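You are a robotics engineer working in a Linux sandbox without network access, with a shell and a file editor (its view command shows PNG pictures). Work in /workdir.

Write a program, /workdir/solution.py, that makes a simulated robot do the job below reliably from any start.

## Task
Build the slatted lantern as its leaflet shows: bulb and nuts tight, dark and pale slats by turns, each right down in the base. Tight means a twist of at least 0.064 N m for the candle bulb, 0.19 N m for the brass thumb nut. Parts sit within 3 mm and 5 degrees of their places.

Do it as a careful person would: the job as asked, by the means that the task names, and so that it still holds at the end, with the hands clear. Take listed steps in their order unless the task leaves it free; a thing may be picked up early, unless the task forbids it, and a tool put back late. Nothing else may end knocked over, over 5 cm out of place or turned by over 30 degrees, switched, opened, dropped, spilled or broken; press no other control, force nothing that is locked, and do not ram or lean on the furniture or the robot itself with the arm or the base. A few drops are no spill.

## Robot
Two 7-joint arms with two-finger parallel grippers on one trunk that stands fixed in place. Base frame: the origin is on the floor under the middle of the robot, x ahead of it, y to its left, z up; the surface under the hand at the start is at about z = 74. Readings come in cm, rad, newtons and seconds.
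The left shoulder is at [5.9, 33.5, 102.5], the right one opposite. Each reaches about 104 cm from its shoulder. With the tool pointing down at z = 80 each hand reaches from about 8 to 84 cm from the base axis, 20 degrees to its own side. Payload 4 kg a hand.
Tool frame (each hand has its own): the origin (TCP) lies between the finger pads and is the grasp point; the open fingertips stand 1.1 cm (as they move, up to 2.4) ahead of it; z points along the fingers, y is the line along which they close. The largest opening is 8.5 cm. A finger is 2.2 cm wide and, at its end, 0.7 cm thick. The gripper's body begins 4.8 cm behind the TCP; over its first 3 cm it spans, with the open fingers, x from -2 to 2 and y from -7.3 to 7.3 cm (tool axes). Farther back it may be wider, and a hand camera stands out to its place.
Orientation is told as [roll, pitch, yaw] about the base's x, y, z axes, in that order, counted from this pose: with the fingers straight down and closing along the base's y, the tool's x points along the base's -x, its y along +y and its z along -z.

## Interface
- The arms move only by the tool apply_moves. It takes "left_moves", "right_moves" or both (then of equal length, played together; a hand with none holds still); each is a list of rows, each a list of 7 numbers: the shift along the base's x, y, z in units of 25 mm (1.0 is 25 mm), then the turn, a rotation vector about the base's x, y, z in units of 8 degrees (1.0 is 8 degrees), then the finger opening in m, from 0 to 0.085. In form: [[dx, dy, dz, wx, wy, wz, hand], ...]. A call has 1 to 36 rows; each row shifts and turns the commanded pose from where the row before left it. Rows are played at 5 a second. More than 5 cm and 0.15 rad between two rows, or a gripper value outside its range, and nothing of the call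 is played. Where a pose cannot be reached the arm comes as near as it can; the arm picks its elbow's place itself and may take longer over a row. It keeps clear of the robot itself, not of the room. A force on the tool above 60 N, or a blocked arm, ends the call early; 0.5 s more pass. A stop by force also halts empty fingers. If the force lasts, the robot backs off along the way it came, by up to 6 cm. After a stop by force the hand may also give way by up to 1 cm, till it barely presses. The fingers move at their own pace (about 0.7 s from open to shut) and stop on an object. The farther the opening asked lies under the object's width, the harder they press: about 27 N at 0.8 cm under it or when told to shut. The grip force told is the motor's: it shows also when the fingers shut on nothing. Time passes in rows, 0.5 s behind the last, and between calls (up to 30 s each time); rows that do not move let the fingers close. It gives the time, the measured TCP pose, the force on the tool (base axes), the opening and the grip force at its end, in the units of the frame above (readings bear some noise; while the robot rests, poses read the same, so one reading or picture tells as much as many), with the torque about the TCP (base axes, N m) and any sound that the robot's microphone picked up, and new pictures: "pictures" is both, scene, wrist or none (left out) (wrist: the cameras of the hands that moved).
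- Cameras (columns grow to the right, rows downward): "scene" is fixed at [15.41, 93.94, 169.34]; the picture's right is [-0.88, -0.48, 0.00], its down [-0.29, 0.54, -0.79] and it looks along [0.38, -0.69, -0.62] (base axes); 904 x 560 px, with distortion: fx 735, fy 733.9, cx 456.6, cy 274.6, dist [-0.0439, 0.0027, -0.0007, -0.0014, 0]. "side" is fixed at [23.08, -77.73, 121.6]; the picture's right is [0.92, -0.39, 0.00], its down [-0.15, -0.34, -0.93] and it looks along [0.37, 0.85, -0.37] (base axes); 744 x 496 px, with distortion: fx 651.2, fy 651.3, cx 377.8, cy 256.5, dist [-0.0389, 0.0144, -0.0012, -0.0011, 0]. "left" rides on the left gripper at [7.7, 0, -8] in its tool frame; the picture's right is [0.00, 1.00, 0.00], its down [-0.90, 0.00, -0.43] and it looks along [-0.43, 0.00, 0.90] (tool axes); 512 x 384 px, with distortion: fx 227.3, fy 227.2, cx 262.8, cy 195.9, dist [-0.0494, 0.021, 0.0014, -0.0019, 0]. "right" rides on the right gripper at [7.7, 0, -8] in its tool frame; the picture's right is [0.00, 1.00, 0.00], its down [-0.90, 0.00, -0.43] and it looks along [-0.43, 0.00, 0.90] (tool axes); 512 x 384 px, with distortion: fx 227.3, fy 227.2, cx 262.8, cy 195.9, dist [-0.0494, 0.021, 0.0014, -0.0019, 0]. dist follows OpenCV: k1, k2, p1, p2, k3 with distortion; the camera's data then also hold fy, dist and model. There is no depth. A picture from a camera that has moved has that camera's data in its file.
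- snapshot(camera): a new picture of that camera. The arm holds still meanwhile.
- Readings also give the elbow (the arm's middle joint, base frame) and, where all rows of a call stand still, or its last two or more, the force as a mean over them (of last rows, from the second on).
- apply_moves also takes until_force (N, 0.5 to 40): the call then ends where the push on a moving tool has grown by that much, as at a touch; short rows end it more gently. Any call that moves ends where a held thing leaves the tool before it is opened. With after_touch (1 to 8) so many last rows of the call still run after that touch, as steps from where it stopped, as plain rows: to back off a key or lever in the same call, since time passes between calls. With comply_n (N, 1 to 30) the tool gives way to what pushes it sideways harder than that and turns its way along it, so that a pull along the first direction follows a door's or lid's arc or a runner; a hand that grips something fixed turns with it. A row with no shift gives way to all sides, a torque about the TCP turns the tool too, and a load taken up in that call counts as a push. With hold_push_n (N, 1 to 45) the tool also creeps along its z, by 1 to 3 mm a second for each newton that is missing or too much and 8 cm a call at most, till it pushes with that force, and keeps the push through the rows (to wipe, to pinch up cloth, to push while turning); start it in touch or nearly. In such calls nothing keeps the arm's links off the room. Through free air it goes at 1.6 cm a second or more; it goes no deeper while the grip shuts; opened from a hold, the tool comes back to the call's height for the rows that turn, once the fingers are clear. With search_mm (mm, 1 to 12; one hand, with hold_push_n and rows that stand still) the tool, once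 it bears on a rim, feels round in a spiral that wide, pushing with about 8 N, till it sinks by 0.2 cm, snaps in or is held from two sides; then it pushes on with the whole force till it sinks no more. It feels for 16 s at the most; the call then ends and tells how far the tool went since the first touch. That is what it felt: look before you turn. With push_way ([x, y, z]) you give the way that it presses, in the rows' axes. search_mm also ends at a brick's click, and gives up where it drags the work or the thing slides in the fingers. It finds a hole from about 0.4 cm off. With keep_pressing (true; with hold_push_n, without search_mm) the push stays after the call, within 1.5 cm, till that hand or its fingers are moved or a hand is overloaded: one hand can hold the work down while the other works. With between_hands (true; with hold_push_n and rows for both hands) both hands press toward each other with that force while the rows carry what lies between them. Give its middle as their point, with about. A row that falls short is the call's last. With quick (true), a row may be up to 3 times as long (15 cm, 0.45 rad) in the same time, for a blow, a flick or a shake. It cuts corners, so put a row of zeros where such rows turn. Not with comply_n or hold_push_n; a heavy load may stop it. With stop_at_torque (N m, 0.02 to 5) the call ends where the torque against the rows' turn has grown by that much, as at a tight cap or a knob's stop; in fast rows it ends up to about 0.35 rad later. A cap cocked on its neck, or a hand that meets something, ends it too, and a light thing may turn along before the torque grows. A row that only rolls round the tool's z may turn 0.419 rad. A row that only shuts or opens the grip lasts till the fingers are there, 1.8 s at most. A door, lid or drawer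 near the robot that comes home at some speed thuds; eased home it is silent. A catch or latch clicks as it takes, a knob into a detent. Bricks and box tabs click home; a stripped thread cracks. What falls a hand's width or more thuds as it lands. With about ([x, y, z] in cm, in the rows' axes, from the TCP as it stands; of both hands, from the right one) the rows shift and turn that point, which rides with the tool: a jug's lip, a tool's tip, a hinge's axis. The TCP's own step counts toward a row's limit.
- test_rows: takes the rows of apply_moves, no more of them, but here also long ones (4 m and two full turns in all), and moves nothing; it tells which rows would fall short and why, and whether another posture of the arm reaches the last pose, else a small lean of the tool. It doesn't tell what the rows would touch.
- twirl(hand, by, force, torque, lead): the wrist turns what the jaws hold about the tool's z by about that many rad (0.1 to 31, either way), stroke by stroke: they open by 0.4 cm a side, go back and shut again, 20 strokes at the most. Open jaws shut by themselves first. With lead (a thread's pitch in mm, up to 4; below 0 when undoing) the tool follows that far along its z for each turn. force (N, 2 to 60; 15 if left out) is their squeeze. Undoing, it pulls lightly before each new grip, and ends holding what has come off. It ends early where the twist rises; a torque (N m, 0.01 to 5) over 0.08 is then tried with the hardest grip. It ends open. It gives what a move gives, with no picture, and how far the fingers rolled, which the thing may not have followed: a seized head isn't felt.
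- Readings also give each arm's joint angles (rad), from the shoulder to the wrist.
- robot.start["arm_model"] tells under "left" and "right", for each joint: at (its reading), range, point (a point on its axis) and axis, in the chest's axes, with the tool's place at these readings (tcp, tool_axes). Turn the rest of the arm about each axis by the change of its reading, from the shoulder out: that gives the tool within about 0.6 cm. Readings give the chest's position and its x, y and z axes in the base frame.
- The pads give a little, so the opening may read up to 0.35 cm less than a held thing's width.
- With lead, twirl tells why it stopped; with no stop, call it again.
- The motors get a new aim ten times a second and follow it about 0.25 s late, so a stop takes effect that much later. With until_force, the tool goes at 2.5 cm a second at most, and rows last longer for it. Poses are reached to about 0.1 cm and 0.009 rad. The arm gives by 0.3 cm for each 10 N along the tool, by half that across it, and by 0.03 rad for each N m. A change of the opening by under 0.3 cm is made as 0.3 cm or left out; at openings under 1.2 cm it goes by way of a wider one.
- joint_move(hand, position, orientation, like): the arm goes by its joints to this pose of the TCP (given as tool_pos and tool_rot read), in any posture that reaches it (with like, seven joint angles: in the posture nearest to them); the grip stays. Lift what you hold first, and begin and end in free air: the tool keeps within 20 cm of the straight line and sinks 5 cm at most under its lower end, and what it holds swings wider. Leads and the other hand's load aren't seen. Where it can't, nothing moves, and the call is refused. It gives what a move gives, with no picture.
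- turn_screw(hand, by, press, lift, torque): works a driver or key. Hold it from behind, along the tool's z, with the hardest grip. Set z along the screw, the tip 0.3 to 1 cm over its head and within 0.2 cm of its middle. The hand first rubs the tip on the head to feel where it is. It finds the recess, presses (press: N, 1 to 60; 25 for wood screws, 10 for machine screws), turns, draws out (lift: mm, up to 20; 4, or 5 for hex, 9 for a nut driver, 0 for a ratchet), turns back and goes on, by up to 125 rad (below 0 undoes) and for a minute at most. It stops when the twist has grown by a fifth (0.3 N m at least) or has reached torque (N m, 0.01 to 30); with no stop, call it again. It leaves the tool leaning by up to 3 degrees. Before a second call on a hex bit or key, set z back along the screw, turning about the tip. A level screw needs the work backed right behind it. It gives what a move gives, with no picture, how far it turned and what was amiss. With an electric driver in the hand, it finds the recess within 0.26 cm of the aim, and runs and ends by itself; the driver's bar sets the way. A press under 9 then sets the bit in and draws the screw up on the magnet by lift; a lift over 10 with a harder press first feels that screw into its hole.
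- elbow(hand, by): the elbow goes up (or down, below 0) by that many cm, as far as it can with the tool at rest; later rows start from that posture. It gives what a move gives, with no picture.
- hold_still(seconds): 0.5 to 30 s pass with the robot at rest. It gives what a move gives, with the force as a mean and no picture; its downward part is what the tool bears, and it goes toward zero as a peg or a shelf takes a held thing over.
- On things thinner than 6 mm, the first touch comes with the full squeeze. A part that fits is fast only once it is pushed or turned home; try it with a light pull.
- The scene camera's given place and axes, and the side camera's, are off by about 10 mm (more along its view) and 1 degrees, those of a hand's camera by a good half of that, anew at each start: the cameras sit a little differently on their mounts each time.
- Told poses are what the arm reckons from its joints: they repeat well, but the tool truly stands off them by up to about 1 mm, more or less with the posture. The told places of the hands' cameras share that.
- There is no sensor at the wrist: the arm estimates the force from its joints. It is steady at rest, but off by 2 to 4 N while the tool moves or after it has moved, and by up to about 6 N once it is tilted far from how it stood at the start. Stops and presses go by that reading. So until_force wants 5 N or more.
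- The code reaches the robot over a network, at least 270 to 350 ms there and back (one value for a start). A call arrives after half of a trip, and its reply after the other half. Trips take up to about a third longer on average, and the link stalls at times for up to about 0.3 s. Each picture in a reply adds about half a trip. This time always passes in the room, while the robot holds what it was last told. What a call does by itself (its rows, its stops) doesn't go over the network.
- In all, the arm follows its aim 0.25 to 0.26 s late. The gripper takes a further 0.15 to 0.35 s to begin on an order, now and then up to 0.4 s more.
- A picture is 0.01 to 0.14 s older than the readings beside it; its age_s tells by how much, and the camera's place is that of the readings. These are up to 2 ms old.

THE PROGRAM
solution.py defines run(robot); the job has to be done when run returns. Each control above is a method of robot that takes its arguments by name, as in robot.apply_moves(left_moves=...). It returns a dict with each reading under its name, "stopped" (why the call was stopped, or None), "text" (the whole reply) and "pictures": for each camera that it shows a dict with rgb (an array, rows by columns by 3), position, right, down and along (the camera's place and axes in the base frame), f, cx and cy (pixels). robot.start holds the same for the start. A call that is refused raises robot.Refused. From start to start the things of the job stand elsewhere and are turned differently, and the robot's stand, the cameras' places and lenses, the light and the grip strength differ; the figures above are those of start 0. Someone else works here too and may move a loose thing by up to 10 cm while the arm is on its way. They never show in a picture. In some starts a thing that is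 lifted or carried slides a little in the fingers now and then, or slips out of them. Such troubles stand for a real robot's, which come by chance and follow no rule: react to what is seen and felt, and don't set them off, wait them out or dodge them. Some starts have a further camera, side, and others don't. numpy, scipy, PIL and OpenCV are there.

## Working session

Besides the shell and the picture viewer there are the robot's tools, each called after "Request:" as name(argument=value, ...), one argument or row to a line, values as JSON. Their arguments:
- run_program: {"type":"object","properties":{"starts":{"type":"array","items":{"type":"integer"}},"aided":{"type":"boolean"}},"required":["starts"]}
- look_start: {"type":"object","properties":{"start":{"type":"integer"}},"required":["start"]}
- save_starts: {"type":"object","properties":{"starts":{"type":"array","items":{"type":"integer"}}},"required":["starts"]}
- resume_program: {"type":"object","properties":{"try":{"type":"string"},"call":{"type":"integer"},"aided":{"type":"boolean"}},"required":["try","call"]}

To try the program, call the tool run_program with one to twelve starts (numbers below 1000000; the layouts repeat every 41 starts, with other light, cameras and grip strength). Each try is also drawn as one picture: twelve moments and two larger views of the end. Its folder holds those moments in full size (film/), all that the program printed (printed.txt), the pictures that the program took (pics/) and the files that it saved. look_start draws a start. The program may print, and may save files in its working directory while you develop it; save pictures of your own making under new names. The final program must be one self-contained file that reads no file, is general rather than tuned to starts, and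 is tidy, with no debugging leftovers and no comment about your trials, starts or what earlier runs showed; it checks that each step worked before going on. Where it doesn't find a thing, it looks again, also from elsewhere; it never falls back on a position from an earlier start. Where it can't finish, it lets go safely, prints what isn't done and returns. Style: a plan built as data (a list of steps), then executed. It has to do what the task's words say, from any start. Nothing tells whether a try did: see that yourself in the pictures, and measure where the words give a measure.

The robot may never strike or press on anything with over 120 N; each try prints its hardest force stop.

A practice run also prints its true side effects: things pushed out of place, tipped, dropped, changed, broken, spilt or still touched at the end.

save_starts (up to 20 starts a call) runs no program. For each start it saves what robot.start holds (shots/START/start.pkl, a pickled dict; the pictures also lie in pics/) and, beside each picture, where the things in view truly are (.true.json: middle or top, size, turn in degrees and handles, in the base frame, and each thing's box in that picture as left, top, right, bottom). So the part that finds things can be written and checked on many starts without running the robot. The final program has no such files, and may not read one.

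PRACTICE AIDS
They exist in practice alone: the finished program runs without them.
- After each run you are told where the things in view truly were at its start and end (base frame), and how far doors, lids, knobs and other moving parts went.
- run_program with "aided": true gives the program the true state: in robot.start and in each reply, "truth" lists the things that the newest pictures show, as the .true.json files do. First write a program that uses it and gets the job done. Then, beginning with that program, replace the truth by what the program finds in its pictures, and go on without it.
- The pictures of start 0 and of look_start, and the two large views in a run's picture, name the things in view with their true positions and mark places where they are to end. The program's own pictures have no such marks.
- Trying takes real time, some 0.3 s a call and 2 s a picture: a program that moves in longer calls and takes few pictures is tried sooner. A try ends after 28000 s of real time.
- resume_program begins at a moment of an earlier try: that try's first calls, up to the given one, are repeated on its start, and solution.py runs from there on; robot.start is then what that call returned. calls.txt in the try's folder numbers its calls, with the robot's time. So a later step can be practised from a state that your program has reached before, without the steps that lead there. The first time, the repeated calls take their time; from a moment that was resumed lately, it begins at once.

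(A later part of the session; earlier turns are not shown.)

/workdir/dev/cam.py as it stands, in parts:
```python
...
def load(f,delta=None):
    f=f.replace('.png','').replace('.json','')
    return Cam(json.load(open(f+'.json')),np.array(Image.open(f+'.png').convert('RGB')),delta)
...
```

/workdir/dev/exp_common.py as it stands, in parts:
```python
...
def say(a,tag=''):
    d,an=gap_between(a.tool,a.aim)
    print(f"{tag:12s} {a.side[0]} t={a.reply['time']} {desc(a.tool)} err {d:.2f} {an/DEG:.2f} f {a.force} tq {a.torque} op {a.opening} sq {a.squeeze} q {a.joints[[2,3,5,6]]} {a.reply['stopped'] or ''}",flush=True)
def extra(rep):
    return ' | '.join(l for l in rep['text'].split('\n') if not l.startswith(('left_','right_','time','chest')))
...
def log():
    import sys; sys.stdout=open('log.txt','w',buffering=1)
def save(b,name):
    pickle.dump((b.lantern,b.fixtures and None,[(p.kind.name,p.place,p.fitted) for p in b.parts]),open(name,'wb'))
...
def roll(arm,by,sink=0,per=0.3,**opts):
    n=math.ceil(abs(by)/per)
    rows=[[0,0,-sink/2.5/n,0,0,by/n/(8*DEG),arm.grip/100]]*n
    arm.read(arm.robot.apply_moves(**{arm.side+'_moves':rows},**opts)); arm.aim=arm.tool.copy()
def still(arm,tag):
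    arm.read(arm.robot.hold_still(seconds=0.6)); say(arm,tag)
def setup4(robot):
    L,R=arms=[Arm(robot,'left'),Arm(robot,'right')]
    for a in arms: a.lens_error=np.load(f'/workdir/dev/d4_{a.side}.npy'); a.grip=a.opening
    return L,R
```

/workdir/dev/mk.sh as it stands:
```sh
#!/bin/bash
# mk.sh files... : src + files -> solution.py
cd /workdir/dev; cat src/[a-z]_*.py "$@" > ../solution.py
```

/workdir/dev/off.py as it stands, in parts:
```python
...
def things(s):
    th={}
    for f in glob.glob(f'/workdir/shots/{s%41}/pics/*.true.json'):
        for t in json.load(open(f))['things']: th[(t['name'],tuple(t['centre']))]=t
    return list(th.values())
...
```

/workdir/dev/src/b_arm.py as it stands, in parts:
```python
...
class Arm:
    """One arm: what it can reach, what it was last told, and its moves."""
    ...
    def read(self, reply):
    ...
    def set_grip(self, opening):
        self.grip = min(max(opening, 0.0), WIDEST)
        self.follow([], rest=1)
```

```bash
cd /workdir/dev; cat exp_common.py e4.py e6.py e7.py off.py truthbench.py lg t4.py
```

```text
import time, pickle
np.set_printoptions(precision=2,suppress=True,linewidth=200)
def desc(T):
    s,y=swing_and_yaw(T[:3,:3]); return f'{T[:3,3].round(2)} yaw {y/DEG:.0f} lean {length(s)/DEG:.0f}'
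def say(a,tag=''):
    d,an=gap_between(a.tool,a.aim)
    print(f"{tag:12s} {a.side[0]} t={a.reply['time']} {desc(a.tool)} err {d:.2f} {an/DEG:.2f} f {a.force} tq {a.torque} op {a.opening} sq {a.squeeze} q {a.joints[[2,3,5,6]]} {a.reply['stopped'] or ''}",flush=True)
def extra(rep):
    return ' | '.join(l for l in rep['text'].split('\n') if not l.startswith(('left_','right_','time','chest')))
def travel(arm,other,bench,goal):
    path=route(arm,goal,bench.solids(arm.held.part if arm.held else None)+other.solids(),bench.ceiling())
    if path is None: raise Trouble('no route')
    r=arm.follow(path)
    if r: print('travel:',r,extra(arm.reply))
def park_pose(arm,bench):
    return pose((40,arm.sign*42,104),facing(arm.sign*20*DEG,10*DEG))
def watch_pose(arm,bench):
    c=bench.lantern[:3,3]
    return pose(c+(-17,arm.sign*21,24),facing(-arm.sign*40*DEG+ (0),15*DEG))
def pick(tr,other,bench):
    arm=tr.arm;k=tr.held.part.kind
    col=column(arm,tr.pick,draw_out(k),rise_needed(tr.pick,bench.ceiling(),tr.held))
    arm.grip=pick_opening(k)
    travel(arm,other,bench,col[-1]); arm.follow(col[::-1][1:-2]); arm.robot.snapshot(camera=arm.side)
    arm.nudge(tr.pick,1.0); say(arm,'at pick')
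    arm.set_grip(k.width-0.9); say(arm,'gripped'); arm.held=tr.held
    arm.follow(col[1:]); say(arm,'lifted')
def put(tr,other,bench,straight,release=True):
    arm=tr.arm;k=tr.held.part.kind
    col=column(arm,tr.put,straight,rise_needed(tr.put,bench.ceiling(),tr.held))
    hover=shifted(tr.put,straight*Z)
    travel(arm,other,bench,col[-1]); arm.follow([p for p in col[::-1] if p[2,3]>=hover[2,3]-1e-6]); say(arm,'hover')
    arm.robot.snapshot(camera=arm.side)
    for off in [(0,0),(.1,0),(-.1,0),(0,.1),(0,-.1),(.15,.15),(-.15,.15),(-.15,-.15),(.15,-.15)]:
        arm.nudge(shifted(hover,(*off,0)))
        arm.nudge(shifted(tr.put,(*off,-0.4)),0.5,until_force=6); say(arm,f'down {off}'); print('   ',extra(arm.reply))
        if arm.tool[2,3]<tr.put[2,3]+(1.2 if k is BULB else 0.4): break
    tr.held.part.place=arm.tool@tr.held.offset; tr.held.part.fitted=True
    if release:
        arm.set_grip(k.width+0.9); arm.held=None; arm.robot.snapshot(camera=arm.side)
        col=column(arm,arm.aim,3,rise_needed(arm.aim,bench.ceiling()))
        arm.follow(col[1:]); say(arm,'left')
def truth_of(arm,name):
    print('   truth',[(t['centre'],t['yaw'],t['tilt']) for t in arm.robot.snapshot(camera=arm.side)['truth'] if t['name']==name])
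def log():
    import sys; sys.stdout=open('log.txt','w',buffering=1)
def save(b,name):
    pickle.dump((b.lantern,b.fixtures and None,[(p.kind.name,p.place,p.fitted) for p in b.parts]),open(name,'wb'))
def restore(name):
    lan,_,parts=pickle.load(open(name,'rb'))
    b=truth_bench([dict(name='top frame',centre=(72.5,lan[1,3]+32,76.9),yaw=0,tilt=0)])
    KINDS[NUT.name]=NUT
    b.parts=[Part(KINDS[n],p,f) for n,p,f in parts]; return b
def search(arm,mm=4,n=10,rows=2):
    arm.follow([],rest=rows,hold_push_n=n,search_mm=mm,push_way=[0,0,-1]); arm.aim=arm.tool.copy(); say(arm,'search'); print('   ',extra(arm.reply))
def put2(tr,other,bench,straight,off=(0,0),tol=0.4,release=True):
    arm=tr.arm;k=tr.held.part.kind
    col=column(arm,tr.put,straight,rise_needed(tr.put,bench.ceiling(),tr.held))
    hover=shifted(tr.put,(*off,straight))
    travel(arm,other,bench,col[-1]); arm.follow([p for p in col[::-1] if p[2,3]>=hover[2,3]-1e-6]); say(arm,'hover')
    arm.nudge(hover,pictures='wrist'); say(arm,'aligned'); print('   miss',arm.tool[:3,3]-hover[:3,3])
    for n in range(4):
        arm.follow(line(arm.aim,shifted(arm.aim,(tr.put[2,3]-0.4-arm.aim[2,3])*Z),0.5),until_force=6); say(arm,'down'); print('    above',arm.tool[2,3]-tr.put[2,3])
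        if arm.tool[2,3]<tr.put[2,3]+tol: break
        arm.robot.snapshot(camera=arm.side)
        search(arm)
        arm.robot.snapshot(camera=arm.side)
    else: raise Trouble('blocked')
    tr.held.part.place=arm.tool@tr.held.offset; tr.held.part.fitted=True
    if release:
        arm.set_grip(k.width+0.9); arm.held=None; arm.robot.snapshot(camera=arm.side)
        col=column(arm,arm.aim,3,rise_needed(arm.aim,bench.ceiling()))
        arm.follow(col[1:]); say(arm,'left')
def look(arm,other=None):
    pic=arm.robot.snapshot(camera=arm.side)['pictures'][arm.side]
    return View(pic,arm.lens_error,[s.at(arm.tool) for s,_ in hand_solids(round(arm.opening,1))[:14]]+(other.solids() if other else []))
def anchor(view,b,without=None):
    "fit the view to the lantern"
    fr=[p for p in b.parts if p.kind is FRAME and p.fitted]
    kind,place,sol=(FRAME,fr[0].place,[s for s in b.solids(fr[0]) ]) if fr else (BASE,b.lantern,b.fixtures[2:]+[s for p in b.parts for s in p.solids()])
    sol=[s for p in b.parts if p not in fr and p is not without for s in p.solids()]
    f=fit(kind,place,[view],sol,(.15,.15,.15,.004,.004,.004),view.place)
    C=place@inverse(f.place); view.place=C@view.place; view.screens=[s.at(C) for s in view.screens]
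    print('    anchor',carry(C,place[:3,3])-place[:3,3],turn_vector(C[:3,:3])/DEG,'%.2f %.2f'%(f.agreement,f.seen))
    return C
def inhand(arm,b,other=None):
    h=arm.held; k=h.part.kind; h.part.place=arm.tool@h.offset
    v=look(arm); C=anchor(v,b,h.part); tool=C@arm.tool; V=[v]
    if other: w=look(other,arm); anchor(w,b,h.part); V.append(w)
    f=fit(k,tool@h.offset,V,b.solids(h.part),(.3,.12,.3,.01,.06,.02),tool)
    d=inverse(tool)@f.place@inverse(h.offset)
    print('    inhand',d[:3,3],turn_vector(d[:3,:3])/DEG,'%.2f %.2f'%(f.agreement,f.seen),'foot',f.place[:3,3],'tilt',f.place[:2,2]/DEG)
    h.offset=inverse(arm.tool)@f.place; return f.place
def align(arm,b,target,other=None,n=3):
    for i in range(n):
        pl=inhand(arm,b,other); k=arm.held.part.kind
        R=turn_between(pl[:3,2],target[:3,2]) if k.spins>4 else target[:3,:3]@pl[:3,:3].T
        if k is NUT: R=np.eye(3)
        print('    miss',pl[:3,3]-target[:3,3],turn_vector(R)/DEG)
        if abs(pl[:2,3]-target[:2,3]).max()<0.065 and length(turn_vector(R))<0.6*DEG: break
        goal=pose(target[:3,3],R@pl[:3,:3])@inverse(arm.held.offset)
        arm.nudge(goal)
def roll(arm,by,sink=0,per=0.3,**opts):
    n=math.ceil(abs(by)/per)
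    rows=[[0,0,-sink/2.5/n,0,0,by/n/(8*DEG),arm.grip/100]]*n
    arm.read(arm.robot.apply_moves(**{arm.side+'_moves':rows},**opts)); arm.aim=arm.tool.copy()
def still(arm,tag):
    arm.read(arm.robot.hold_still(seconds=0.6)); say(arm,tag)
def setup4(robot):
    L,R=arms=[Arm(robot,'left'),Arm(robot,'right')]
    for a in arms: a.lens_error=np.load(f'/workdir/dev/d4_{a.side}.npy'); a.grip=a.opening
    return L,R
SURVEY = [((56, 44, 109), 0, (0, -20)), ((66, 30, 107), 75, (15, -12)), ((63, 38, 108), 150, (20, 0)),
          ((63, 15, 108), 180, (25, 0)), ((66, 6, 107), 100, (20, -25)), ((60, 2, 108), 30, (12, -10)),
          ((56, 24, 109), -25, (-8, 0))]
def survey_pose(arm, position, yaw, lean):
    swing = turn(DEG * np.cross((lean[0], arm.sign * lean[1], 0), Z))
    return arm.within_reach(pose(np.multiply(position, (1, arm.sign, 1)), swing @ facing(arm.sign * yaw * DEG, 0)))
def both(robot, paths, **opts):
    rows={a:a.rows(p) for a,p in paths.items()}
    n=max(len(r) for r in rows.values())
    rep=robot.apply_moves(**{f'{a.side}_moves':r+[[0.0]*6+[a.grip/100]]*(n-len(r)) for a,r in rows.items()},**opts)
    for a,p in paths.items(): a.read(rep); a.aim=p[-1]
    return rep
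def run(robot):
    L,R=arms=[Arm(robot,'left'),Arm(robot,'right')]
    t0=time.time(); print('begin',t0)
    for l,r in zip(SURVEY,SURVEY[::-1]):
        both(robot,{L:L.sweep(L.aim,survey_pose(L,*l)),R:R.sweep(R.aim,survey_pose(R,*r))},pictures='wrist')
        say(L);say(R)
    print('end',time.time(),time.time()-t0)
def run(robot):
    log()
    L,R=arms=[Arm(robot,'left'),Arm(robot,'right')]
    b=truth_bench(robot.start['truth']); oth={L:R,R:L}
    t0=time.time()
    for a in arms: travel(a,oth[a],b,park_pose(a,b))
    steps=[(SLEEVE,pose((*c,0)),15.4,o) for c,o in zip(CORNERS,[(0,0),(0.3,0),(0,0.3),(0,0)])]+[(FRAME,pose((0,0,13)),2.4,(0,0))]
    last=None
    for k,pl,st,off in steps:
        print('==',k.name,'real',round(time.time()-t0),off)
        tr=best_transfer(arms,b,b.loose(k),[b.lantern@pl],st)
        a=tr.arm
        if last not in (None,a): travel(last,a,b,park_pose(last,b))
        last=a
        pick(tr,oth[a],b); put2(tr,oth[a],b,st,off)
        tr.held.part.place=b.lantern@pl
        truth_of(a,k.name)
    travel(last,oth[last],b,park_pose(last,b))
    save(b,'state.pkl')
def run(robot):
    log()
    L,R=arms=setup4(robot); oth={L:R,R:L}
    b=restore('/workdir/runs/009_start4/state.pkl')
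    for n in [(56.4,12.55),(51.7,18.82),(51.2,-9.8),(76.03,-14.97)]: b.parts.append(Part(NUT,pose((*n,75.2))))
    a=L; place=b.lantern@pose((-5.8,5.8,14.0))
    tr=best_transfer([a],b,b.loose(NUT)[:1],[place],1.5,leans=(0.01,),extra_cost=lambda arm,t,p:0 if p else abs(arm.wrist_joints(t)[1]+0.8))
    pick(tr,R,b)
    col=column(a,tr.put,1.3,4); travel(a,R,b,col[-1]); a.follow([shifted(tr.put,1.3*Z)]); say(a,'hover')
    align(a,b,shifted(place,1.3*Z))
    a.follow(line(a.aim,shifted(a.aim,-1.3*Z),0.2),until_force=5); say(a,'down'); inhand(a,b); still(a,'rest')
    for stroke in range(5):
        for i in range(8):
            left=a.joints[6]
            by=min(1.0,2.95-left)
            if by<0.1: break
            roll(a,-by,0.016*by,stop_at_torque=0.15); say(a,'roll'); 
            if a.reply['stopped']: break
        st=a.reply['stopped']; print(extra(a.reply)); still(a,'rest'); inhand(a,b)
        if a.tool[2,3]>tr.put[2,3]+0.75 and stroke==0:
            a.follow(line(a.aim,shifted(a.aim,-0.5*Z),0.1),until_force=5); say(a,'down')
        a.set_grip(3.2); still(a,'open'); inhand(a,b)
        if st: break
        roll(a,a.joints[6]+2.9,per=0.4); say(a,'back')
        a.set_grip(1.6); say(a,'shut')
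import pickle,sys,json,glob,time,os
for f in sorted(glob.glob('/workdir/dev/src/[a-z]_*.py')): exec(compile(open(f).read(),f,'exec'))
exec(open('/workdir/dev/truthbench.py').read())
from PIL import Image, ImageDraw
np.set_printoptions(precision=2,suppress=True,linewidth=200)
def things(s):
    th={}
    for f in glob.glob(f'/workdir/shots/{s%41}/pics/*.true.json'):
        for t in json.load(open(f))['things']: th[(t['name'],tuple(t['centre']))]=t
    return list(th.values())
def loadview(f,lens=np.zeros(6),opening=8.5):
    f=f.replace('.png',''); d=json.load(open(f+'.json')); d['rgb']=np.array(Image.open(f+'.png').convert('RGB'))
    v=View(d,lens); v.name=f; v.opening=opening; rescreen(v); return v
def rescreen(v):
    tool=v.told@inverse(CAMERA_MOUNT); v.screens=[s.at(tool) for s,_ in hand_solids(v.opening)[:14]]
def survey(run):
    out=[];L={}
    for side in ('left','right'):
        V=[loadview(f) for f in sorted(glob.glob(f'/workdir/runs/{run}/pics/*_{side}.png'))[1:8]]
        c=f'/workdir/dev/cache/{run}_{side}.npy'
        if os.path.exists(c): e=np.load(c); [v.correct(e) for v in V]
        else: e=calibrate(V); np.save(c,e)
        for v in V: v.side=side
        out+=V;L[side]=e
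    return out,L
def overlay(view,items,zoom=4,pad=12,solids=(),size=None):
    P=[]
    for kind,place in items:
        t=Trace(kind,place,view,solids)
        if len(t.points): P.append(t.laid(place)[1])
    if not P: return None
    P=np.vstack(P); lo=np.floor(P.min(0)-pad).astype(int); hi=np.ceil(P.max(0)+pad).astype(int)
    if size: zoom=size/(hi-lo).max()
    im=Image.fromarray(view.rgb).crop((*lo,*hi)); im=im.resize((int(im.width*zoom),int(im.height*zoom)),Image.BICUBIC); d=ImageDraw.Draw(im)
    for p in (P-lo+0.5)*zoom: d.rectangle([p[0]-.6,p[1]-.6,p[0]+.6,p[1]+.6],fill=(255,0,0))
    return im
def sheet(ims,out,cols):
    ims=[i for i in ims if i is not None]
    w=max(i.width for i in ims);h=max(i.height for i in ims)
    W=Image.new('RGB',(cols*w,((len(ims)+cols-1)//cols)*h))
    for k,i in enumerate(ims):W.paste(i,((k%cols)*w,(k//cols)*h))
    W.save('/workdir/v/'+out)
def desc(T):
    s,y=swing_and_yaw(T[:3,:3]); return f'{T[:3,3].round(1)} yaw {y/DEG:.0f} lean {length(s)/DEG:.0f}'
KINDS={k.name:k for k in (COLLAR,BULB,SHADE,SLEEVE,FRAME,DARK_SLAT,PALE_SLAT)}
def truth_bench(things,nuts=()):
    dy=[t for t in things if t['name']=='top frame'][0]['centre'][1]-33
    b=Bench(pose((67,1+dy,77.6)))
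    b.fixtures=[box((47,110),(-44.5+dy,46.5+dy),(60,74.2)),box((51,84),(-42+dy,44+dy),(74,75.2)),
        box((53.8,58.2),(-39+dy,-19+dy),(75,78.3)),box((62.8,67.2),(-39+dy,-19+dy),(75,78.3)),box((59.5,63.5),(-15.5+dy,-11.5+dy),(75,77)),
        bar((87,1+dy,73.5),(102,1+dy,101),1,21)]
    for t in things:
        k=KINDS[t['name']]; c=np.array(t['centre'])
        R=turn(t['yaw']*DEG*Z)
        if t['tilt']>5: R=turn(t['yaw']*DEG*Z)@turn(t['tilt']*DEG*Y)
        b.parts.append(Part(k,pose(c-R[:,2]*k.height/2,R)))
    for n in nuts: b.parts.append(Part(NUT,pose(n)))
    return b
#!/bin/bash
cat /workdir/runs/$1/log.txt | sed 's/the commanded pose \(now lies\|is now\).*//; s/\(left\|right\) joints allow[^|]*//; s/the force on the tool changed by as much as was asked/TOUCH/; s/ (left hand)//; s/ (right hand)//; s/  */ /g' | cut -c1-230
from off import *
for s in (0,6,19,22):
    t0=time.time(); V,L=survey(f'006_start{s}'); print(s,{k:np.r_[e[:3],e[3:]/DEG] for k,e in L.items()},time.time()-t0,[round(v.grain,1) for v in V[::7]])
    b=truth_bench(things(s)); free=(1,1,1,.1,.1,.1)
    for name,W in (('L',V[:7]),('R',V[7:]),('all',V)):
        t0=time.time(); f=fit(BASE,b.lantern,W,[s for p in b.parts for s in p.solids()],free); print('  base',name,f.place[:3,3]-b.lantern[:3,3],turn_vector(f.place[:3,:3])/DEG,'%.2f %.1f %.2fs'%(f.agreement,f.seen,time.time()-t0))
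    for p in b.parts:
        if p.kind in SLATS and p.place[0,3]>60 or p.kind is SLEEVE and p.place[1,3]-b.lantern[1,3]>30: continue
        f=fit(p.kind,p.place,V,b.solids(p),free); print('  ',p.kind.name,carry(f.place,p.kind.height/2*Z)-p.middle(),turn_vector(f.place[:3,:3]@p.place[:3,:3].T)/DEG,'%.2f %.1f'%(f.agreement,f.seen))
```

View /workdir/start0/pics/000_scene.png

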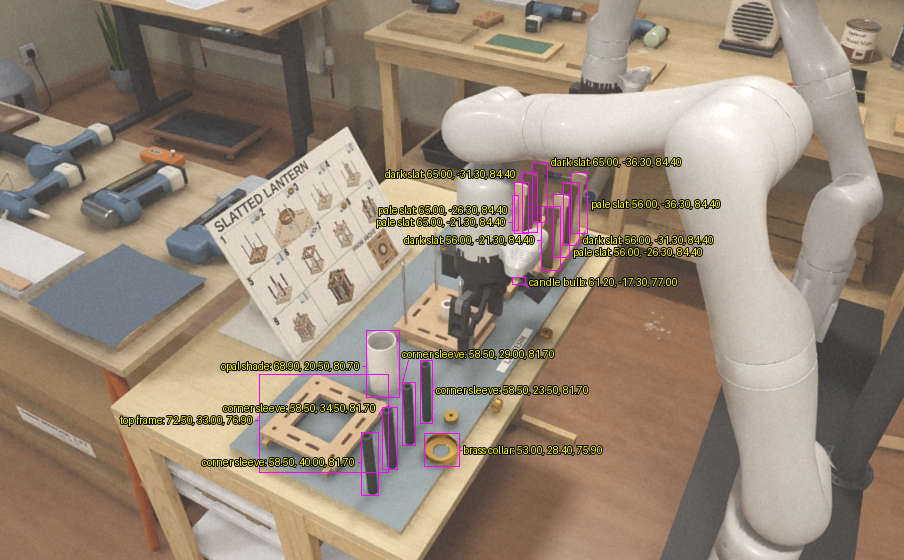

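```bash
cd /workdir; ls runs; tail -8 runs/010_start4/calls.txt; dev/lg 010_start4 | tail -32
```

```text
003_start4
004_start4
005_start4
006_start0
006_start19
006_start2
006_start22
006_start6
006_start9
007_start4
008_start4
009_start4
009_start6
010_start4
111 249.1 s apply_moves
112 250.9 s apply_moves
113 253.2 s apply_moves
114 254.6 s hold_still
115 255.0 s snapshot
116 256.9 s apply_moves
117 258.4 s hold_still
118 258.7 s snapshot
at pick l t=225.4 [56.43 12.58 77.89] yaw 0 lean 0 err 0.17 0.34 f [ 0.2 -0.1 1.4] tq [ 0.05 -0.16 0.14] op 4.12 sq 0.1 q [-0.55 1.46 0.92 2.34] 
gripped l t=227.1 [56.43 12.58 77.88] yaw 0 lean 0 err 0.16 0.34 f [0.2 0.1 1.3] tq [ 0.04 -0.17 0.13] op 2.52 sq 23.6 q [-0.55 1.46 0.92 2.34] 
lifted l t=230.1 [56.41 12.53 98.06] yaw 0 lean 0 err 0.14 0.34 f [-1. 0.2 -1. ] tq [-0.03 -0.28 0.08] op 2.52 sq 22.7 q [-0.67 1.2 1.38 2.46] 
hover l t=237.1 [61.14 6.79 95.81] yaw -180 lean 0 err 0.20 0.18 f [-0.8 -0.4 0.6] tq [ 0.15 -0.2 0.16] op 2.52 sq 23.1 q [ 0.05 0.95 1.4 -0.42] 
 anchor [ 0.01 -0.05 -0.07] [ 0.02 0.06 -0.1 ] 0.66 0.74
 inhand [-0.09 -0.01 0.02] [-0.03 0.62 0. ] 0.69 1.00 foot [61.12 6.76 93.01] tilt [-0.74 0.01]
 miss [-0.08 -0.04 0.11] [0. 0. 0.]
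 anchor [ 0.02 -0.06 -0.07] [-0.06 0.08 -0.13] 0.63 0.75
 inhand [-0.07 -0.03 -0.02] [-0. 0.15 0. ] 0.70 1.00 foot [61.21 6.72 92.86] tilt [-0.81 0.07]
 miss [ 0.01 -0.08 -0.04] [0. 0. 0.]
 anchor [ 0.02 -0.06 -0.08] [-0.01 0.06 -0.13] 0.65 0.75
 inhand [-0.06 -0.05 -0.07] [0.01 0.07 0.01] 0.70 1.00 foot [61.25 6.81 92.88] tilt [-0.81 0.08]
 miss [ 0.05 0.01 -0.02] [0. 0. 0.]
down l t=243.2 [61.27 6.87 94.86] yaw -180 lean 0 err 0.00 0.00 f [-1.1 -0.4 1.1] tq [ 0.09 -0.3 0.22] op 2.52 sq 22.4 q [ 0.05 0.96 1.38 -0.42] stopped in row 7: TOUCH; 
 anchor [ 0.01 -0.06 -0.05] [0.13 0.13 0.08] 0.65 0.66
 inhand [-0.02 -0.06 -0.08] [ 0.05 -0.02 0.01] 0.71 1.00 foot [61.19 6.8 92.06] tilt [-0.66 0.02]
rest l t=245.2 [61.27 6.87 94.86] yaw -180 lean 0 err 0.00 0.00 f [-1. -0.3 0.8] tq [ 0.1 -0.3 0.21] op 2.52 sq 23.2 q [ 0.05 0.96 1.38 -0.42] 
roll l t=246.9 [61.28 6.9 94.85] yaw 123 lean 0 err 0.00 0.00 f [-2.3 -0.3 0.9] tq [ 0.14 -0.25 0.04] op 2.52 sq 23.3 q [-0.73 0.95 1.45 0.26] 
roll l t=249.1 [61.28 6.89 94.83] yaw 66 lean 0 err 0.00 0.00 f [ 0.6 -0.5 0.6] tq [ 0.01 -0.09 -0.03] op 2.52 sq 22.7 q [-1.13 0.93 1.59 1.11] 
roll l t=250.9 [61.28 6.89 94.82] yaw 8 lean 0 err 0.00 0.00 f [-1.1 1. 0.3] tq [-0.03 -0.35 -0.12] op 2.49 sq 22.2 q [-1.3 0.93 1.66 2.06] 
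roll l t=253.2 [61.28 6.89 94.81] yaw -36 lean 0 err 0.00 0.00 f [-0.3 -1.2 -0.2] tq [ 0.14 -0.06 -0.06] op 2.49 sq 21.7 q [-1.41 0.93 1.71 2.81] stopped in row 3: the torque grew by the amount asked; 
| stopped in row 3: the torque grew by the amount asked; 
rest l t=254.6 [61.28 6.89 94.81] yaw -36 lean 0 err 0.00 0.11 f [ 0. -1.3 0.2] tq [ 0.15 -0.06 -0.06] op 2.49 sq 22.1 q [-1.41 0.93 1.71 2.81] 
 anchor [-0.06 -0.14 -0.03] [-0.05 0.05 0.05] 0.64 0.34
 inhand [ 0.02 -0.01 0.03] [0.01 0.25 0. ] 0.72 1.00 foot [61.29 6.75 91.95] tilt [ 0.71 -0.29]
open l t=258.4 [61.28 6.9 94.83] yaw -36 lean 0 err 0.02 0.16 f [-0.3 -1.3 0.2] tq [ 0.16 -0.08 -0.05] op 3.19 sq 0.1 q [-1.41 0.93 1.71 2.81] 
 anchor [-0.06 -0.14 -0.02] [-0.03 0.09 0.06] 0.65 0.35
 inhand [ 0.04 0.14 -0.03] [-0.1 0.2 -0.02] 0.68 1.00 foot [61.26 6.77 91.99] tilt [ 1. -0.53]
```

```bash
cd /workdir/dev; cat > e8.py <<'E'
def run(robot):
    log()
    L,R=arms=setup4(robot); a=L
    a.grip=3.2
    say(a,'begin')
    roll(a,3.6,per=0.4); say(a,'back')
    for i in range(6):
        a.read(robot.twirl(hand='left',by=6.3,force=20,torque=0.25,lead=1.0)); a.aim=a.tool.copy(); say(a,'twirl'); print(extra(a.reply))
        robot.snapshot(camera='left')
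        if a.reply['stopped'] or 'twist' in a.reply['text']: break
    a.grip=3.2
    if a.joints[6]>1: roll(a,a.joints[6]-0.0,per=0.4)
    still(a,'open')
    a.set_grip(2.3); still(a,'shut')
    for i in range(8):
        roll(a,-0.1); say(a,'step'); print(extra(a.reply))
    still(a,'held'); a.set_grip(3.2); still(a,'open'); robot.snapshot(camera='left')
    a.set_grip(1.5); still(a,'shut hard')
    for i in range(8):
        roll(a,-0.1); say(a,'step'); print(extra(a.reply))
    still(a,'held'); a.set_grip(3.2); still(a,'open'); robot.snapshot(camera='left')
E
./mk.sh truthbench.py exp_common.py e8.py
```

```text
(no output)
```

Request:
resume_program(
  try="010_start4",
  call=118,
)

```text
start 4: the program ran to its end; ended at 483 s after 43 calls; force stops 0; side effects: none; picture: runs/011_start4/film.png
truly, at the start (base frame, cm): brass collar middle [76.0, 17.0, 75.9], turned -90.0 degrees; opal shade middle [65.0, 20.7, 80.7], turned 115.0 degrees; top frame middle [72.5, 33.0, 76.9], turned -90.0 degrees; corner sleeve middle [58.5, 40.0, 81.7], turned -90.0 degrees; corner sleeve middle [58.5, 34.5, 81.7], turned -90.0 degrees; corner sleeve middle [58.5, 29.0, 81.7], turned -90.0 degrees; corner sleeve middle [58.5, 23.5, 81.7], turned -90.0 degrees; dark slat middle [56.0, -21.3, 84.4], turned 0.0 degrees; pale slat middle [65.0, -26.3, 84.4], turned 0.0 degrees; dark slat middle [56.0, -31.3, 84.4], turned 0.0 degrees; pale slat middle [56.0, -26.3, 84.4], turned 0.0 degrees; dark slat middle [65.0, -36.3, 84.4], turned 0.0 degrees; pale slat middle [65.0, -21.3, 84.4], turned 0.0 degrees; dark slat middle [65.0, -31.3, 84.4], turned 0.0 degrees; pale slat middle [56.0, -36.3, 84.4], turned 0.0 degrees; candle bulb middle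 [61.5, -13.5, 79.8], turned -90.0 degrees
truly, at the end (base frame, cm): brass collar middle [76.0, 17.0, 75.9], turned -90.0 degrees; opal shade middle [65.0, 20.7, 80.7], turned 115.0 degrees; top frame middle [66.9, 1.0, 91.1], turned -91.0 degrees; corner sleeve middle [72.7, -4.8, 84.1], turned -128.0 degrees; corner sleeve middle [61.0, -4.7, 84.1], turned -112.0 degrees; corner sleeve middle [61.1, 6.9, 84.1], turned -98.0 degrees; corner sleeve middle [72.8, 6.8, 84.1], turned -121.0 degrees; dark slat middle [56.0, -21.3, 84.4], turned 0.0 degrees; pale slat middle [65.0, -26.3, 84.4], turned 0.0 degrees; dark slat middle [56.0, -31.3, 84.4], turned 0.0 degrees; pale slat middle [56.0, -26.3, 84.4], turned 0.0 degrees; dark slat middle [65.0, -36.3, 84.4], turned 0.0 degrees; pale slat middle [65.0, -21.3, 84.4], turned 0.0 degrees; dark slat middle [65.0, -31.3, 84.4], turned 0.0 degrees; pale slat middle [56.0, -36.3, 84.4], turned 0.0 degrees; candle bulb middle [61.5, -13.5, 79.8], turned -90.0 degrees
```

```bash
cd /workdir; dev/lg 011_start4 | grep -v '^$' | sed 's/yaw/y/; s/err [0-9. ]*//' | cut -c1-250; ls runs/011_start4/pics
```

```text
begin l t=258.7 [61.28 6.9 94.81] y -36 lean 0 f [-0.1 -1.2 0.2] tq [ 0.15 -0.06 -0.06] op 3.19 sq 0.0 q [-1.41 0.93 1.71 2.81] 
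back l t=262.9 [61.35 6.88 94.71] y 170 lean 0 f [-0.4 0.4 -0.2] tq [-0.12 -0.21 -0.12] op 3.19 sq 0.2 q [1.17 0.99 1.6 0.19] 
twirl l t=295.4 [61.26 6.9 94.62] y 169 lean 0 f [ 0.2 -0.1 0.1] tq [ 0.07 -0.18 -0.12] op 3.84 sq 0.0 q [ 0.6 0.98 1.43 -0. ] 
fingers rolled: 6.301 | strokes: 4
twirl l t=319.1 [61.3 6.87 94.55] y -11 lean 0 f [-0.2 0.8 0. ] tq [-0.14 0. 0.02] op 3.84 sq 0.0 q [-0.45 0.95 1.4 2.7 ] 
fingers rolled: 6.283 | strokes: 3
twirl l t=352.5 [61.27 6.85 94.49] y -12 lean 0 f [-0.7 -0.6 0.7] tq [ 0.21 -0.07 0.12] op 3.84 sq 0.1 q [-0.59 0.95 1.42 2.65] 
fingers rolled: 6.301 | strokes: 3
twirl l t=385.6 [61.17 6.91 94.38] y -13 lean 0 f [-1.1 -0.4 0.8] tq [ 0.08 -0.11 -0.01] op 3.81 sq 0.1 q [-0.63 0.97 1.42 2.66] 
fingers rolled: 6.301 | strokes: 3
twirl l t=419.0 [61.25 6.89 94.3 ] y -14 lean 1 f [-1.5 -0.4 1. ] tq [ 0.17 -0.4 -0.01] op 3.61 sq 0.0 q [-0.66 0.97 1.42 2.68] 
fingers rolled: 6.301 | strokes: 3
twirl l t=446.3 [61.19 6.89 94.26] y 45 lean 1 f [ 0.1 0.6 -1.4] tq [-0.09 -0.05 -0.02] op 3.61 sq 0.0 q [-0.45 0.97 1.38 1.73] the twist at the wrist rose to the torque asked for
fingers rolled: 2.88 | strokes: 3 | stopped: the twist at the wrist rose to the torque asked for
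open l t=450.3 [61.16 6.83 94.24] y 145 lean 1 f [-0.8 0.5 -0.7] tq [ 0.04 -0.14 0.02] op 3.19 sq 0.1 q [0.84 1.01 1.45 0.52] 
shut l t=453.4 [61.18 6.86 94.25] y 144 lean 1 f [-0.5 0.2 -0.4] tq [-0.01 -0.08 0.02] op 2.49 sq 17.7 q [0.84 1.01 1.45 0.52] 
step l t=454.4 [61.19 6.86 94.24] y 138 lean 1 f [-0.3 0. 1. ] tq [-0.07 -0.04 0.12] op 2.41 sq 15.9 q [0.81 1.02 1.45 0.62] 
step l t=455.5 [61.18 6.87 94.25] y 133 lean 1 f [-1.4 -0.9 1.1] tq [ 0.15 -0.09 0.33] op 2.35 sq 24.6 q [0.79 1.02 1.44 0.7 ] 
step l t=456.4 [61.15 6.81 94.23] y 127 lean 1 f [-1.1 0.5 -0.8] tq [-0.12 -0.08 -0.01] op 2.88 sq 1.7 q [0.76 1.02 1.43 0.79] stopped in row 1: the held thing left the tool; 
| stopped in row 1: the held thing left the tool; 
step l t=457.4 [61.19 6.85 94.23] y 122 lean 1 f [1.6 1.6 0.5] tq [ 0.06 -0.04 0.28] op 2.52 sq 18.2 q [0.74 1.02 1.42 0.87] 
step l t=458.4 [61.2 6.82 94.22] y 116 lean 1 f [-0.3 0.6 -0.3] tq [ 0.09 -0.15 0.15] op 2.55 sq 20.0 q [0.71 1.02 1.42 0.97] 
step l t=459.5 [61.2 6.82 94.22] y 111 lean 1 f [-1.7 2.1 0.3] tq [-0.16 -0.44 0.14] op 2.55 sq 19.5 q [0.68 1.02 1.41 1.06] 
step l t=460.5 [61.19 6.86 94.21] y 105 lean 1 f [-0.7 0.4 0.6] tq [ 0.1 -0.08 0.04] op 2.52 sq 19.3 q [0.66 1.02 1.41 1.15] 
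step l t=461.6 [61.18 6.79 94.21] y 99 lean 1 f [ 0.9 0.4 -0.5] tq [-0.05 -0.25 -0.04] op 2.49 sq 17.7 q [0.63 1.02 1.4 1.25] 
held l t=463.0 [61.16 6.8 94.21] y 99 lean 1 f [ 0.8 -0.1 -0.3] tq [-0.09 -0.25 -0.07] op 2.49 sq 17.8 q [0.63 1.02 1.4 1.25] 
open l t=465.9 [61.16 6.8 94.22] y 99 lean 1 f [-0.8 0.1 -0.2] tq [ 0.02 -0.14 -0.05] op 3.19 sq 0.1 q [0.63 1.02 1.4 1.25] 
shut hard l t=469.3 [61.16 6.8 94.22] y 98 lean 1 f [-1. 0.1 0.4] tq [ 0.07 -0.16 -0.1 ] op 2.49 sq 22.9 q [0.63 1.02 1.4 1.25] 
step l t=470.4 [61.15 6.8 94.21] y 93 lean 1 f [ 0.3 0.3 -0.5] tq [-0.14 -0.03 -0.06] op 2.41 sq 21.1 q [0.6 1.01 1.4 1.33] 
step l t=471.4 [61.15 6.83 94.22] y 88 lean 1 f [-0.6 0.4 0.9] tq [ 0.03 -0.1 0.22] op 2.35 sq 20.7 q [0.61 1.01 1.4 1.43] 
step l t=472.4 [61.15 6.84 94.22] y 82 lean 1 f [ 0. -0.8 -0.5] tq [ 0.12 -0.11 0.48] op 2.41 sq 25.9 q [0.58 1.01 1.4 1.51] 
step l t=473.5 [61.16 6.86 94.21] y 77 lean 1 f [0.3 0.2 0.4] tq [0.09 0.11 0.38] op 2.44 sq 25.9 q [0.56 1. 1.4 1.6 ] 
step l t=474.5 [61.13 6.8 94.21] y 70 lean 1 f [-0.1 -0.2 1. ] tq [-0.05 0.01 0.2 ] op 2.52 sq 26.0 q [0.53 1.01 1.39 1.7 ] 
step l t=475.6 [61.14 6.84 94.2 ] y 65 lean 1 f [0.4 0.5 0.1] tq [-0.15 -0.06 0.03] op 2.52 sq 26.1 q [0.5 1. 1.39 1.79] 
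step l t=476.6 [61.13 6.81 94.19] y 59 lean 1 f [-0.7 -0.1 0.6] tq [ 0.28 -0.04 0.03] op 2.55 sq 26.0 q [0.48 1. 1.39 1.88] 
step l t=477.7 [61.12 6.82 94.19] y 53 lean 1 f [-0.5 -0.2 -0.2] tq [ 0.16 -0.09 -0.01] op 2.55 sq 26.2 q [0.48 1. 1.39 1.98] 
held l t=479.1 [61.12 6.82 94.19] y 53 lean 0 f [-0.3 -0.1 -0.2] tq [ 0.12 -0.23 -0.08] op 2.52 sq 25.9 q [0.48 1. 1.39 1.98] 
open l t=482.3 [61.12 6.82 94.19] y 53 lean 0 f [-0.6 0.2 -0.1] tq [ 0.18 -0.14 -0.06] op 3.25 sq 0.1 q [0.48 1. 1.39 1.98] 
145_left.json
145_left.png
149_left.json
149_left.png
152_left.json
152_left.png
155_left.json
155_left.png
158_left.json
158_left.png
161_left.json
161_left.png
164_left.json
164_left.png
180_left.json
180_left.png
195_left.json
195_left.png
```

```bash
cd /workdir/dev; cat t2.py; cat > t8.py <<'E'
from off import *
import types
def fake(s):
    st=pickle.load(open(f'/workdir/shots/{s}/start.pkl','rb')); r=types.SimpleNamespace(start=st); return [Arm(r,'left'),Arm(r,'right')]
if __name__=='__main__':
  for s in range(40):
    th=things(s); dy=[t for t in th if t['name']=='top frame'][0]['centre'][1]-33
    a=fake(s); print(s,round(dy),a[0].shoulder,a[1].shoulder,np.array(a[0].links), 'side' in a[0].robot.start['pictures'])
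E
python3 t8.py
```

```text
import pickle,sys,json,glob,time
for f in sorted(glob.glob('src/[a-d]_*.py')): exec(open(f).read())
exec(open('truthbench.py').read())
def things(s):
    th={}
    for f in glob.glob(f'/workdir/shots/{s}/pics/*.true.json'):
        for t in json.load(open(f))['things']: th[(t['name'],tuple(t['centre']))]=t
    return list(th.values())
def desc(T):
    s,y=swing_and_yaw(T[:3,:3]); return f'{T[:3,3].round(1)} yaw {y/DEG:.0f} lean {length(s)/DEG:.0f}'
for s in map(int,sys.argv[1:]):
    class R: start=pickle.load(open(f'../shots/{s}/start.pkl','rb'))
    arms=[Arm(R,'left'),Arm(R,'right')]
    b=truth_bench(things(s))
    steps=[(COLLAR,pose(),3.5),(BULB,pose((0,0,1)),2.5),(SHADE,pose((0,0,.2)),10)]+[(SLEEVE,pose((*c,0)),15.4) for c in CORNERS]+[(FRAME,pose((0,0,13)),2.4)]
    for k,sg in((DARK_SLAT,-1),(PALE_SLAT,1)):
        steps+=[(k,pose(axes=q)@pose((5.8,sg*1.9,-1.5),QUARTERS[1]),16.1) for q in QUARTERS]
    print('start',s,b.lantern[:3,3])
    for k,pl,st in steps:
        t0=time.time()
        tr=best_transfer(arms,b,b.loose(k),[b.lantern@pl],st)
        if tr is None: print(k.name,pl[:3,3].round(1),'NONE'); p=b.loose(k)[0]
        else:
            p=tr.held.part; print(f'{k.name:14s}',tr.arm.side[0],f'{tr.cost:.2f}',desc(tr.pick),'->',desc(tr.put),f'{time.time()-t0:.1f}s')
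        p.place=b.lantern@pl; p.fitted=True
0 0 [  5.92  33.55 102.49] [  5.77 -33.47 102.49] [42.07 31.45 30.95] True
1 0 [  5.96  33.53 102.49] [  5.7  -33.45 102.49] [42.08 31.45 30.95] True
2 5 [  5.76  33.48 102.48] [  5.78 -33.5  102.48] [42.08 31.45 30.95] True
3 0 [  6.04  33.54 102.46] [  5.74 -33.47 102.46] [42.08 31.44 30.95] True
4 0 [  5.98  33.55 102.47] [  5.91 -33.52 102.47] [42.07 31.44 30.95] True
5 5 [  5.72  33.47 102.48] [  5.74 -33.48 102.48] [42.08 31.45 30.95] True
6 0 [  5.98  33.52 102.5 ] [  5.73 -33.48 102.5 ] [42.08 31.45 30.95] True
7 0 [  5.91  33.53 102.48] [  5.75 -33.47 102.48] [42.08 31.44 30.95] True
8 0 [  5.9   33.53 102.49] [  5.8  -33.51 102.49] [42.08 31.45 30.95] True
9 0 [  5.97  33.53 102.46] [  5.6  -33.39 102.46] [42.08 31.44 30.95] True
10 -10 [  6.19  33.52 102.46] [  6.47 -32.72 102.46] [42.08 31.44 30.95] True
11 0 [  5.77  33.5  102.48] [  5.82 -33.5  102.48] [42.08 31.45 30.95] True
12 5 [  5.91  33.54 102.48] [  5.87 -33.51 102.48] [42.08 31.44 30.95] True
13 10 [  5.67  33.44 102.49] [  5.94 -33.51 102.49] [42.08 31.45 30.95] True
14 0 [  5.94  33.53 102.49] [  5.87 -33.52 102.49] [42.07 31.45 30.95] True
15 0 [  5.73  33.46 102.48] [  5.75 -33.49 102.48] [42.08 31.44 30.95] True
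16 5 [  5.98  33.55 102.48] [  5.73 -33.45 102.48] [42.08 31.44 30.95] True
17 0 [  5.77  33.48 102.48] [  5.82 -33.52 102.48] [42.08 31.44 30.95] True
18 0 [  5.77  33.5  102.49] [  5.61 -33.36 102.49] [42.09 31.45 30.95] True
19 0 [  6.04  33.54 102.48] [  5.76 -33.48 102.48] [42.08 31.44 30.95] True
20 0 [  5.84  33.53 102.49] [  5.8  -33.47 102.49] [42.08 31.44 30.95] True
21 -5 [  5.96  33.52 102.49] [  6.34 -33.44 102.49] [42.08 31.44 30.95] True
22 10 [  5.93  33.55 102.47] [  6.03 -33.52 102.47] [42.08 31.44 30.95] True
23 0 [  5.97  33.53 102.48] [  5.74 -33.49 102.48] [42.08 31.44 30.95] True
24 5 [  5.99  33.54 102.5 ] [  5.71 -33.45 102.5 ] [42.08 31.45 30.95] True
25 -5 [  6.15  33.53 102.47] [  5.74 -33.45 102.47] [42.08 31.45 30.95] True
26 5 [  5.88  33.53 102.48] [  5.88 -33.52 102.48] [42.08 31.44 30.95] True
27 0 [  5.92  33.53 102.47] [  5.61 -33.38 102.47] [42.08 31.45 30.95] True
28 0 [  5.96  33.52 102.5 ] [  5.71 -33.47 102.5 ] [42.08 31.44 30.95] True
29 5 [  5.78  33.5  102.47] [  5.7  -33.44 102.47] [42.08 31.44 30.95] True
30 -5 [  5.99  33.53 102.48] [  5.61 -33.4  102.48] [42.08 31.45 30.95] True
31 5 [  5.96  33.55 102.48] [  5.7  -33.44 102.48] [42.08 31.44 30.95] True
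32 0 [  5.89  33.52 102.47] [  5.75 -33.49 102.47] [42.08 31.44 30.95] True
33 -10 [  6.21  33.49 102.5 ] [  6.27 -33.48 102.5 ] [42.08 31.44 30.95] True
34 0 [  5.97  33.54 102.5 ] [  5.91 -33.53 102.5 ] [42.08 31.44 30.95] True
35 10 [  5.66  33.4  102.47] [  5.85 -33.51 102.47] [42.08 31.44 30.95] True
36 0 [  6.    33.54 102.48] [  5.71 -33.45 102.48] [42.08 31.44 30.95] True
37 5 [  5.93  33.53 102.49] [  5.76 -33.48 102.49] [42.08 31.44 30.95] True
38 0 [  6.03  33.54 102.49] [  5.67 -33.43 102.49] [42.07 31.44 30.95] True
39 -10 [  6.19  33.51 102.48] [  6.26 -33.46 102.48] [42.08 31.45 30.95] True
```

```bash
cd /workdir; python3 - <<'E'
from PIL import Image
ims=[Image.open(f'runs/011_start4/pics/{n}_left.png').resize((768,576),Image.BICUBIC) for n in (145,195)]
W=Image.new('RGB',(1536,576))
for i,m in enumerate(ims): W.paste(m,(768*i,0))
W.save('v/a.png')
E
```

```text
(no output)
```

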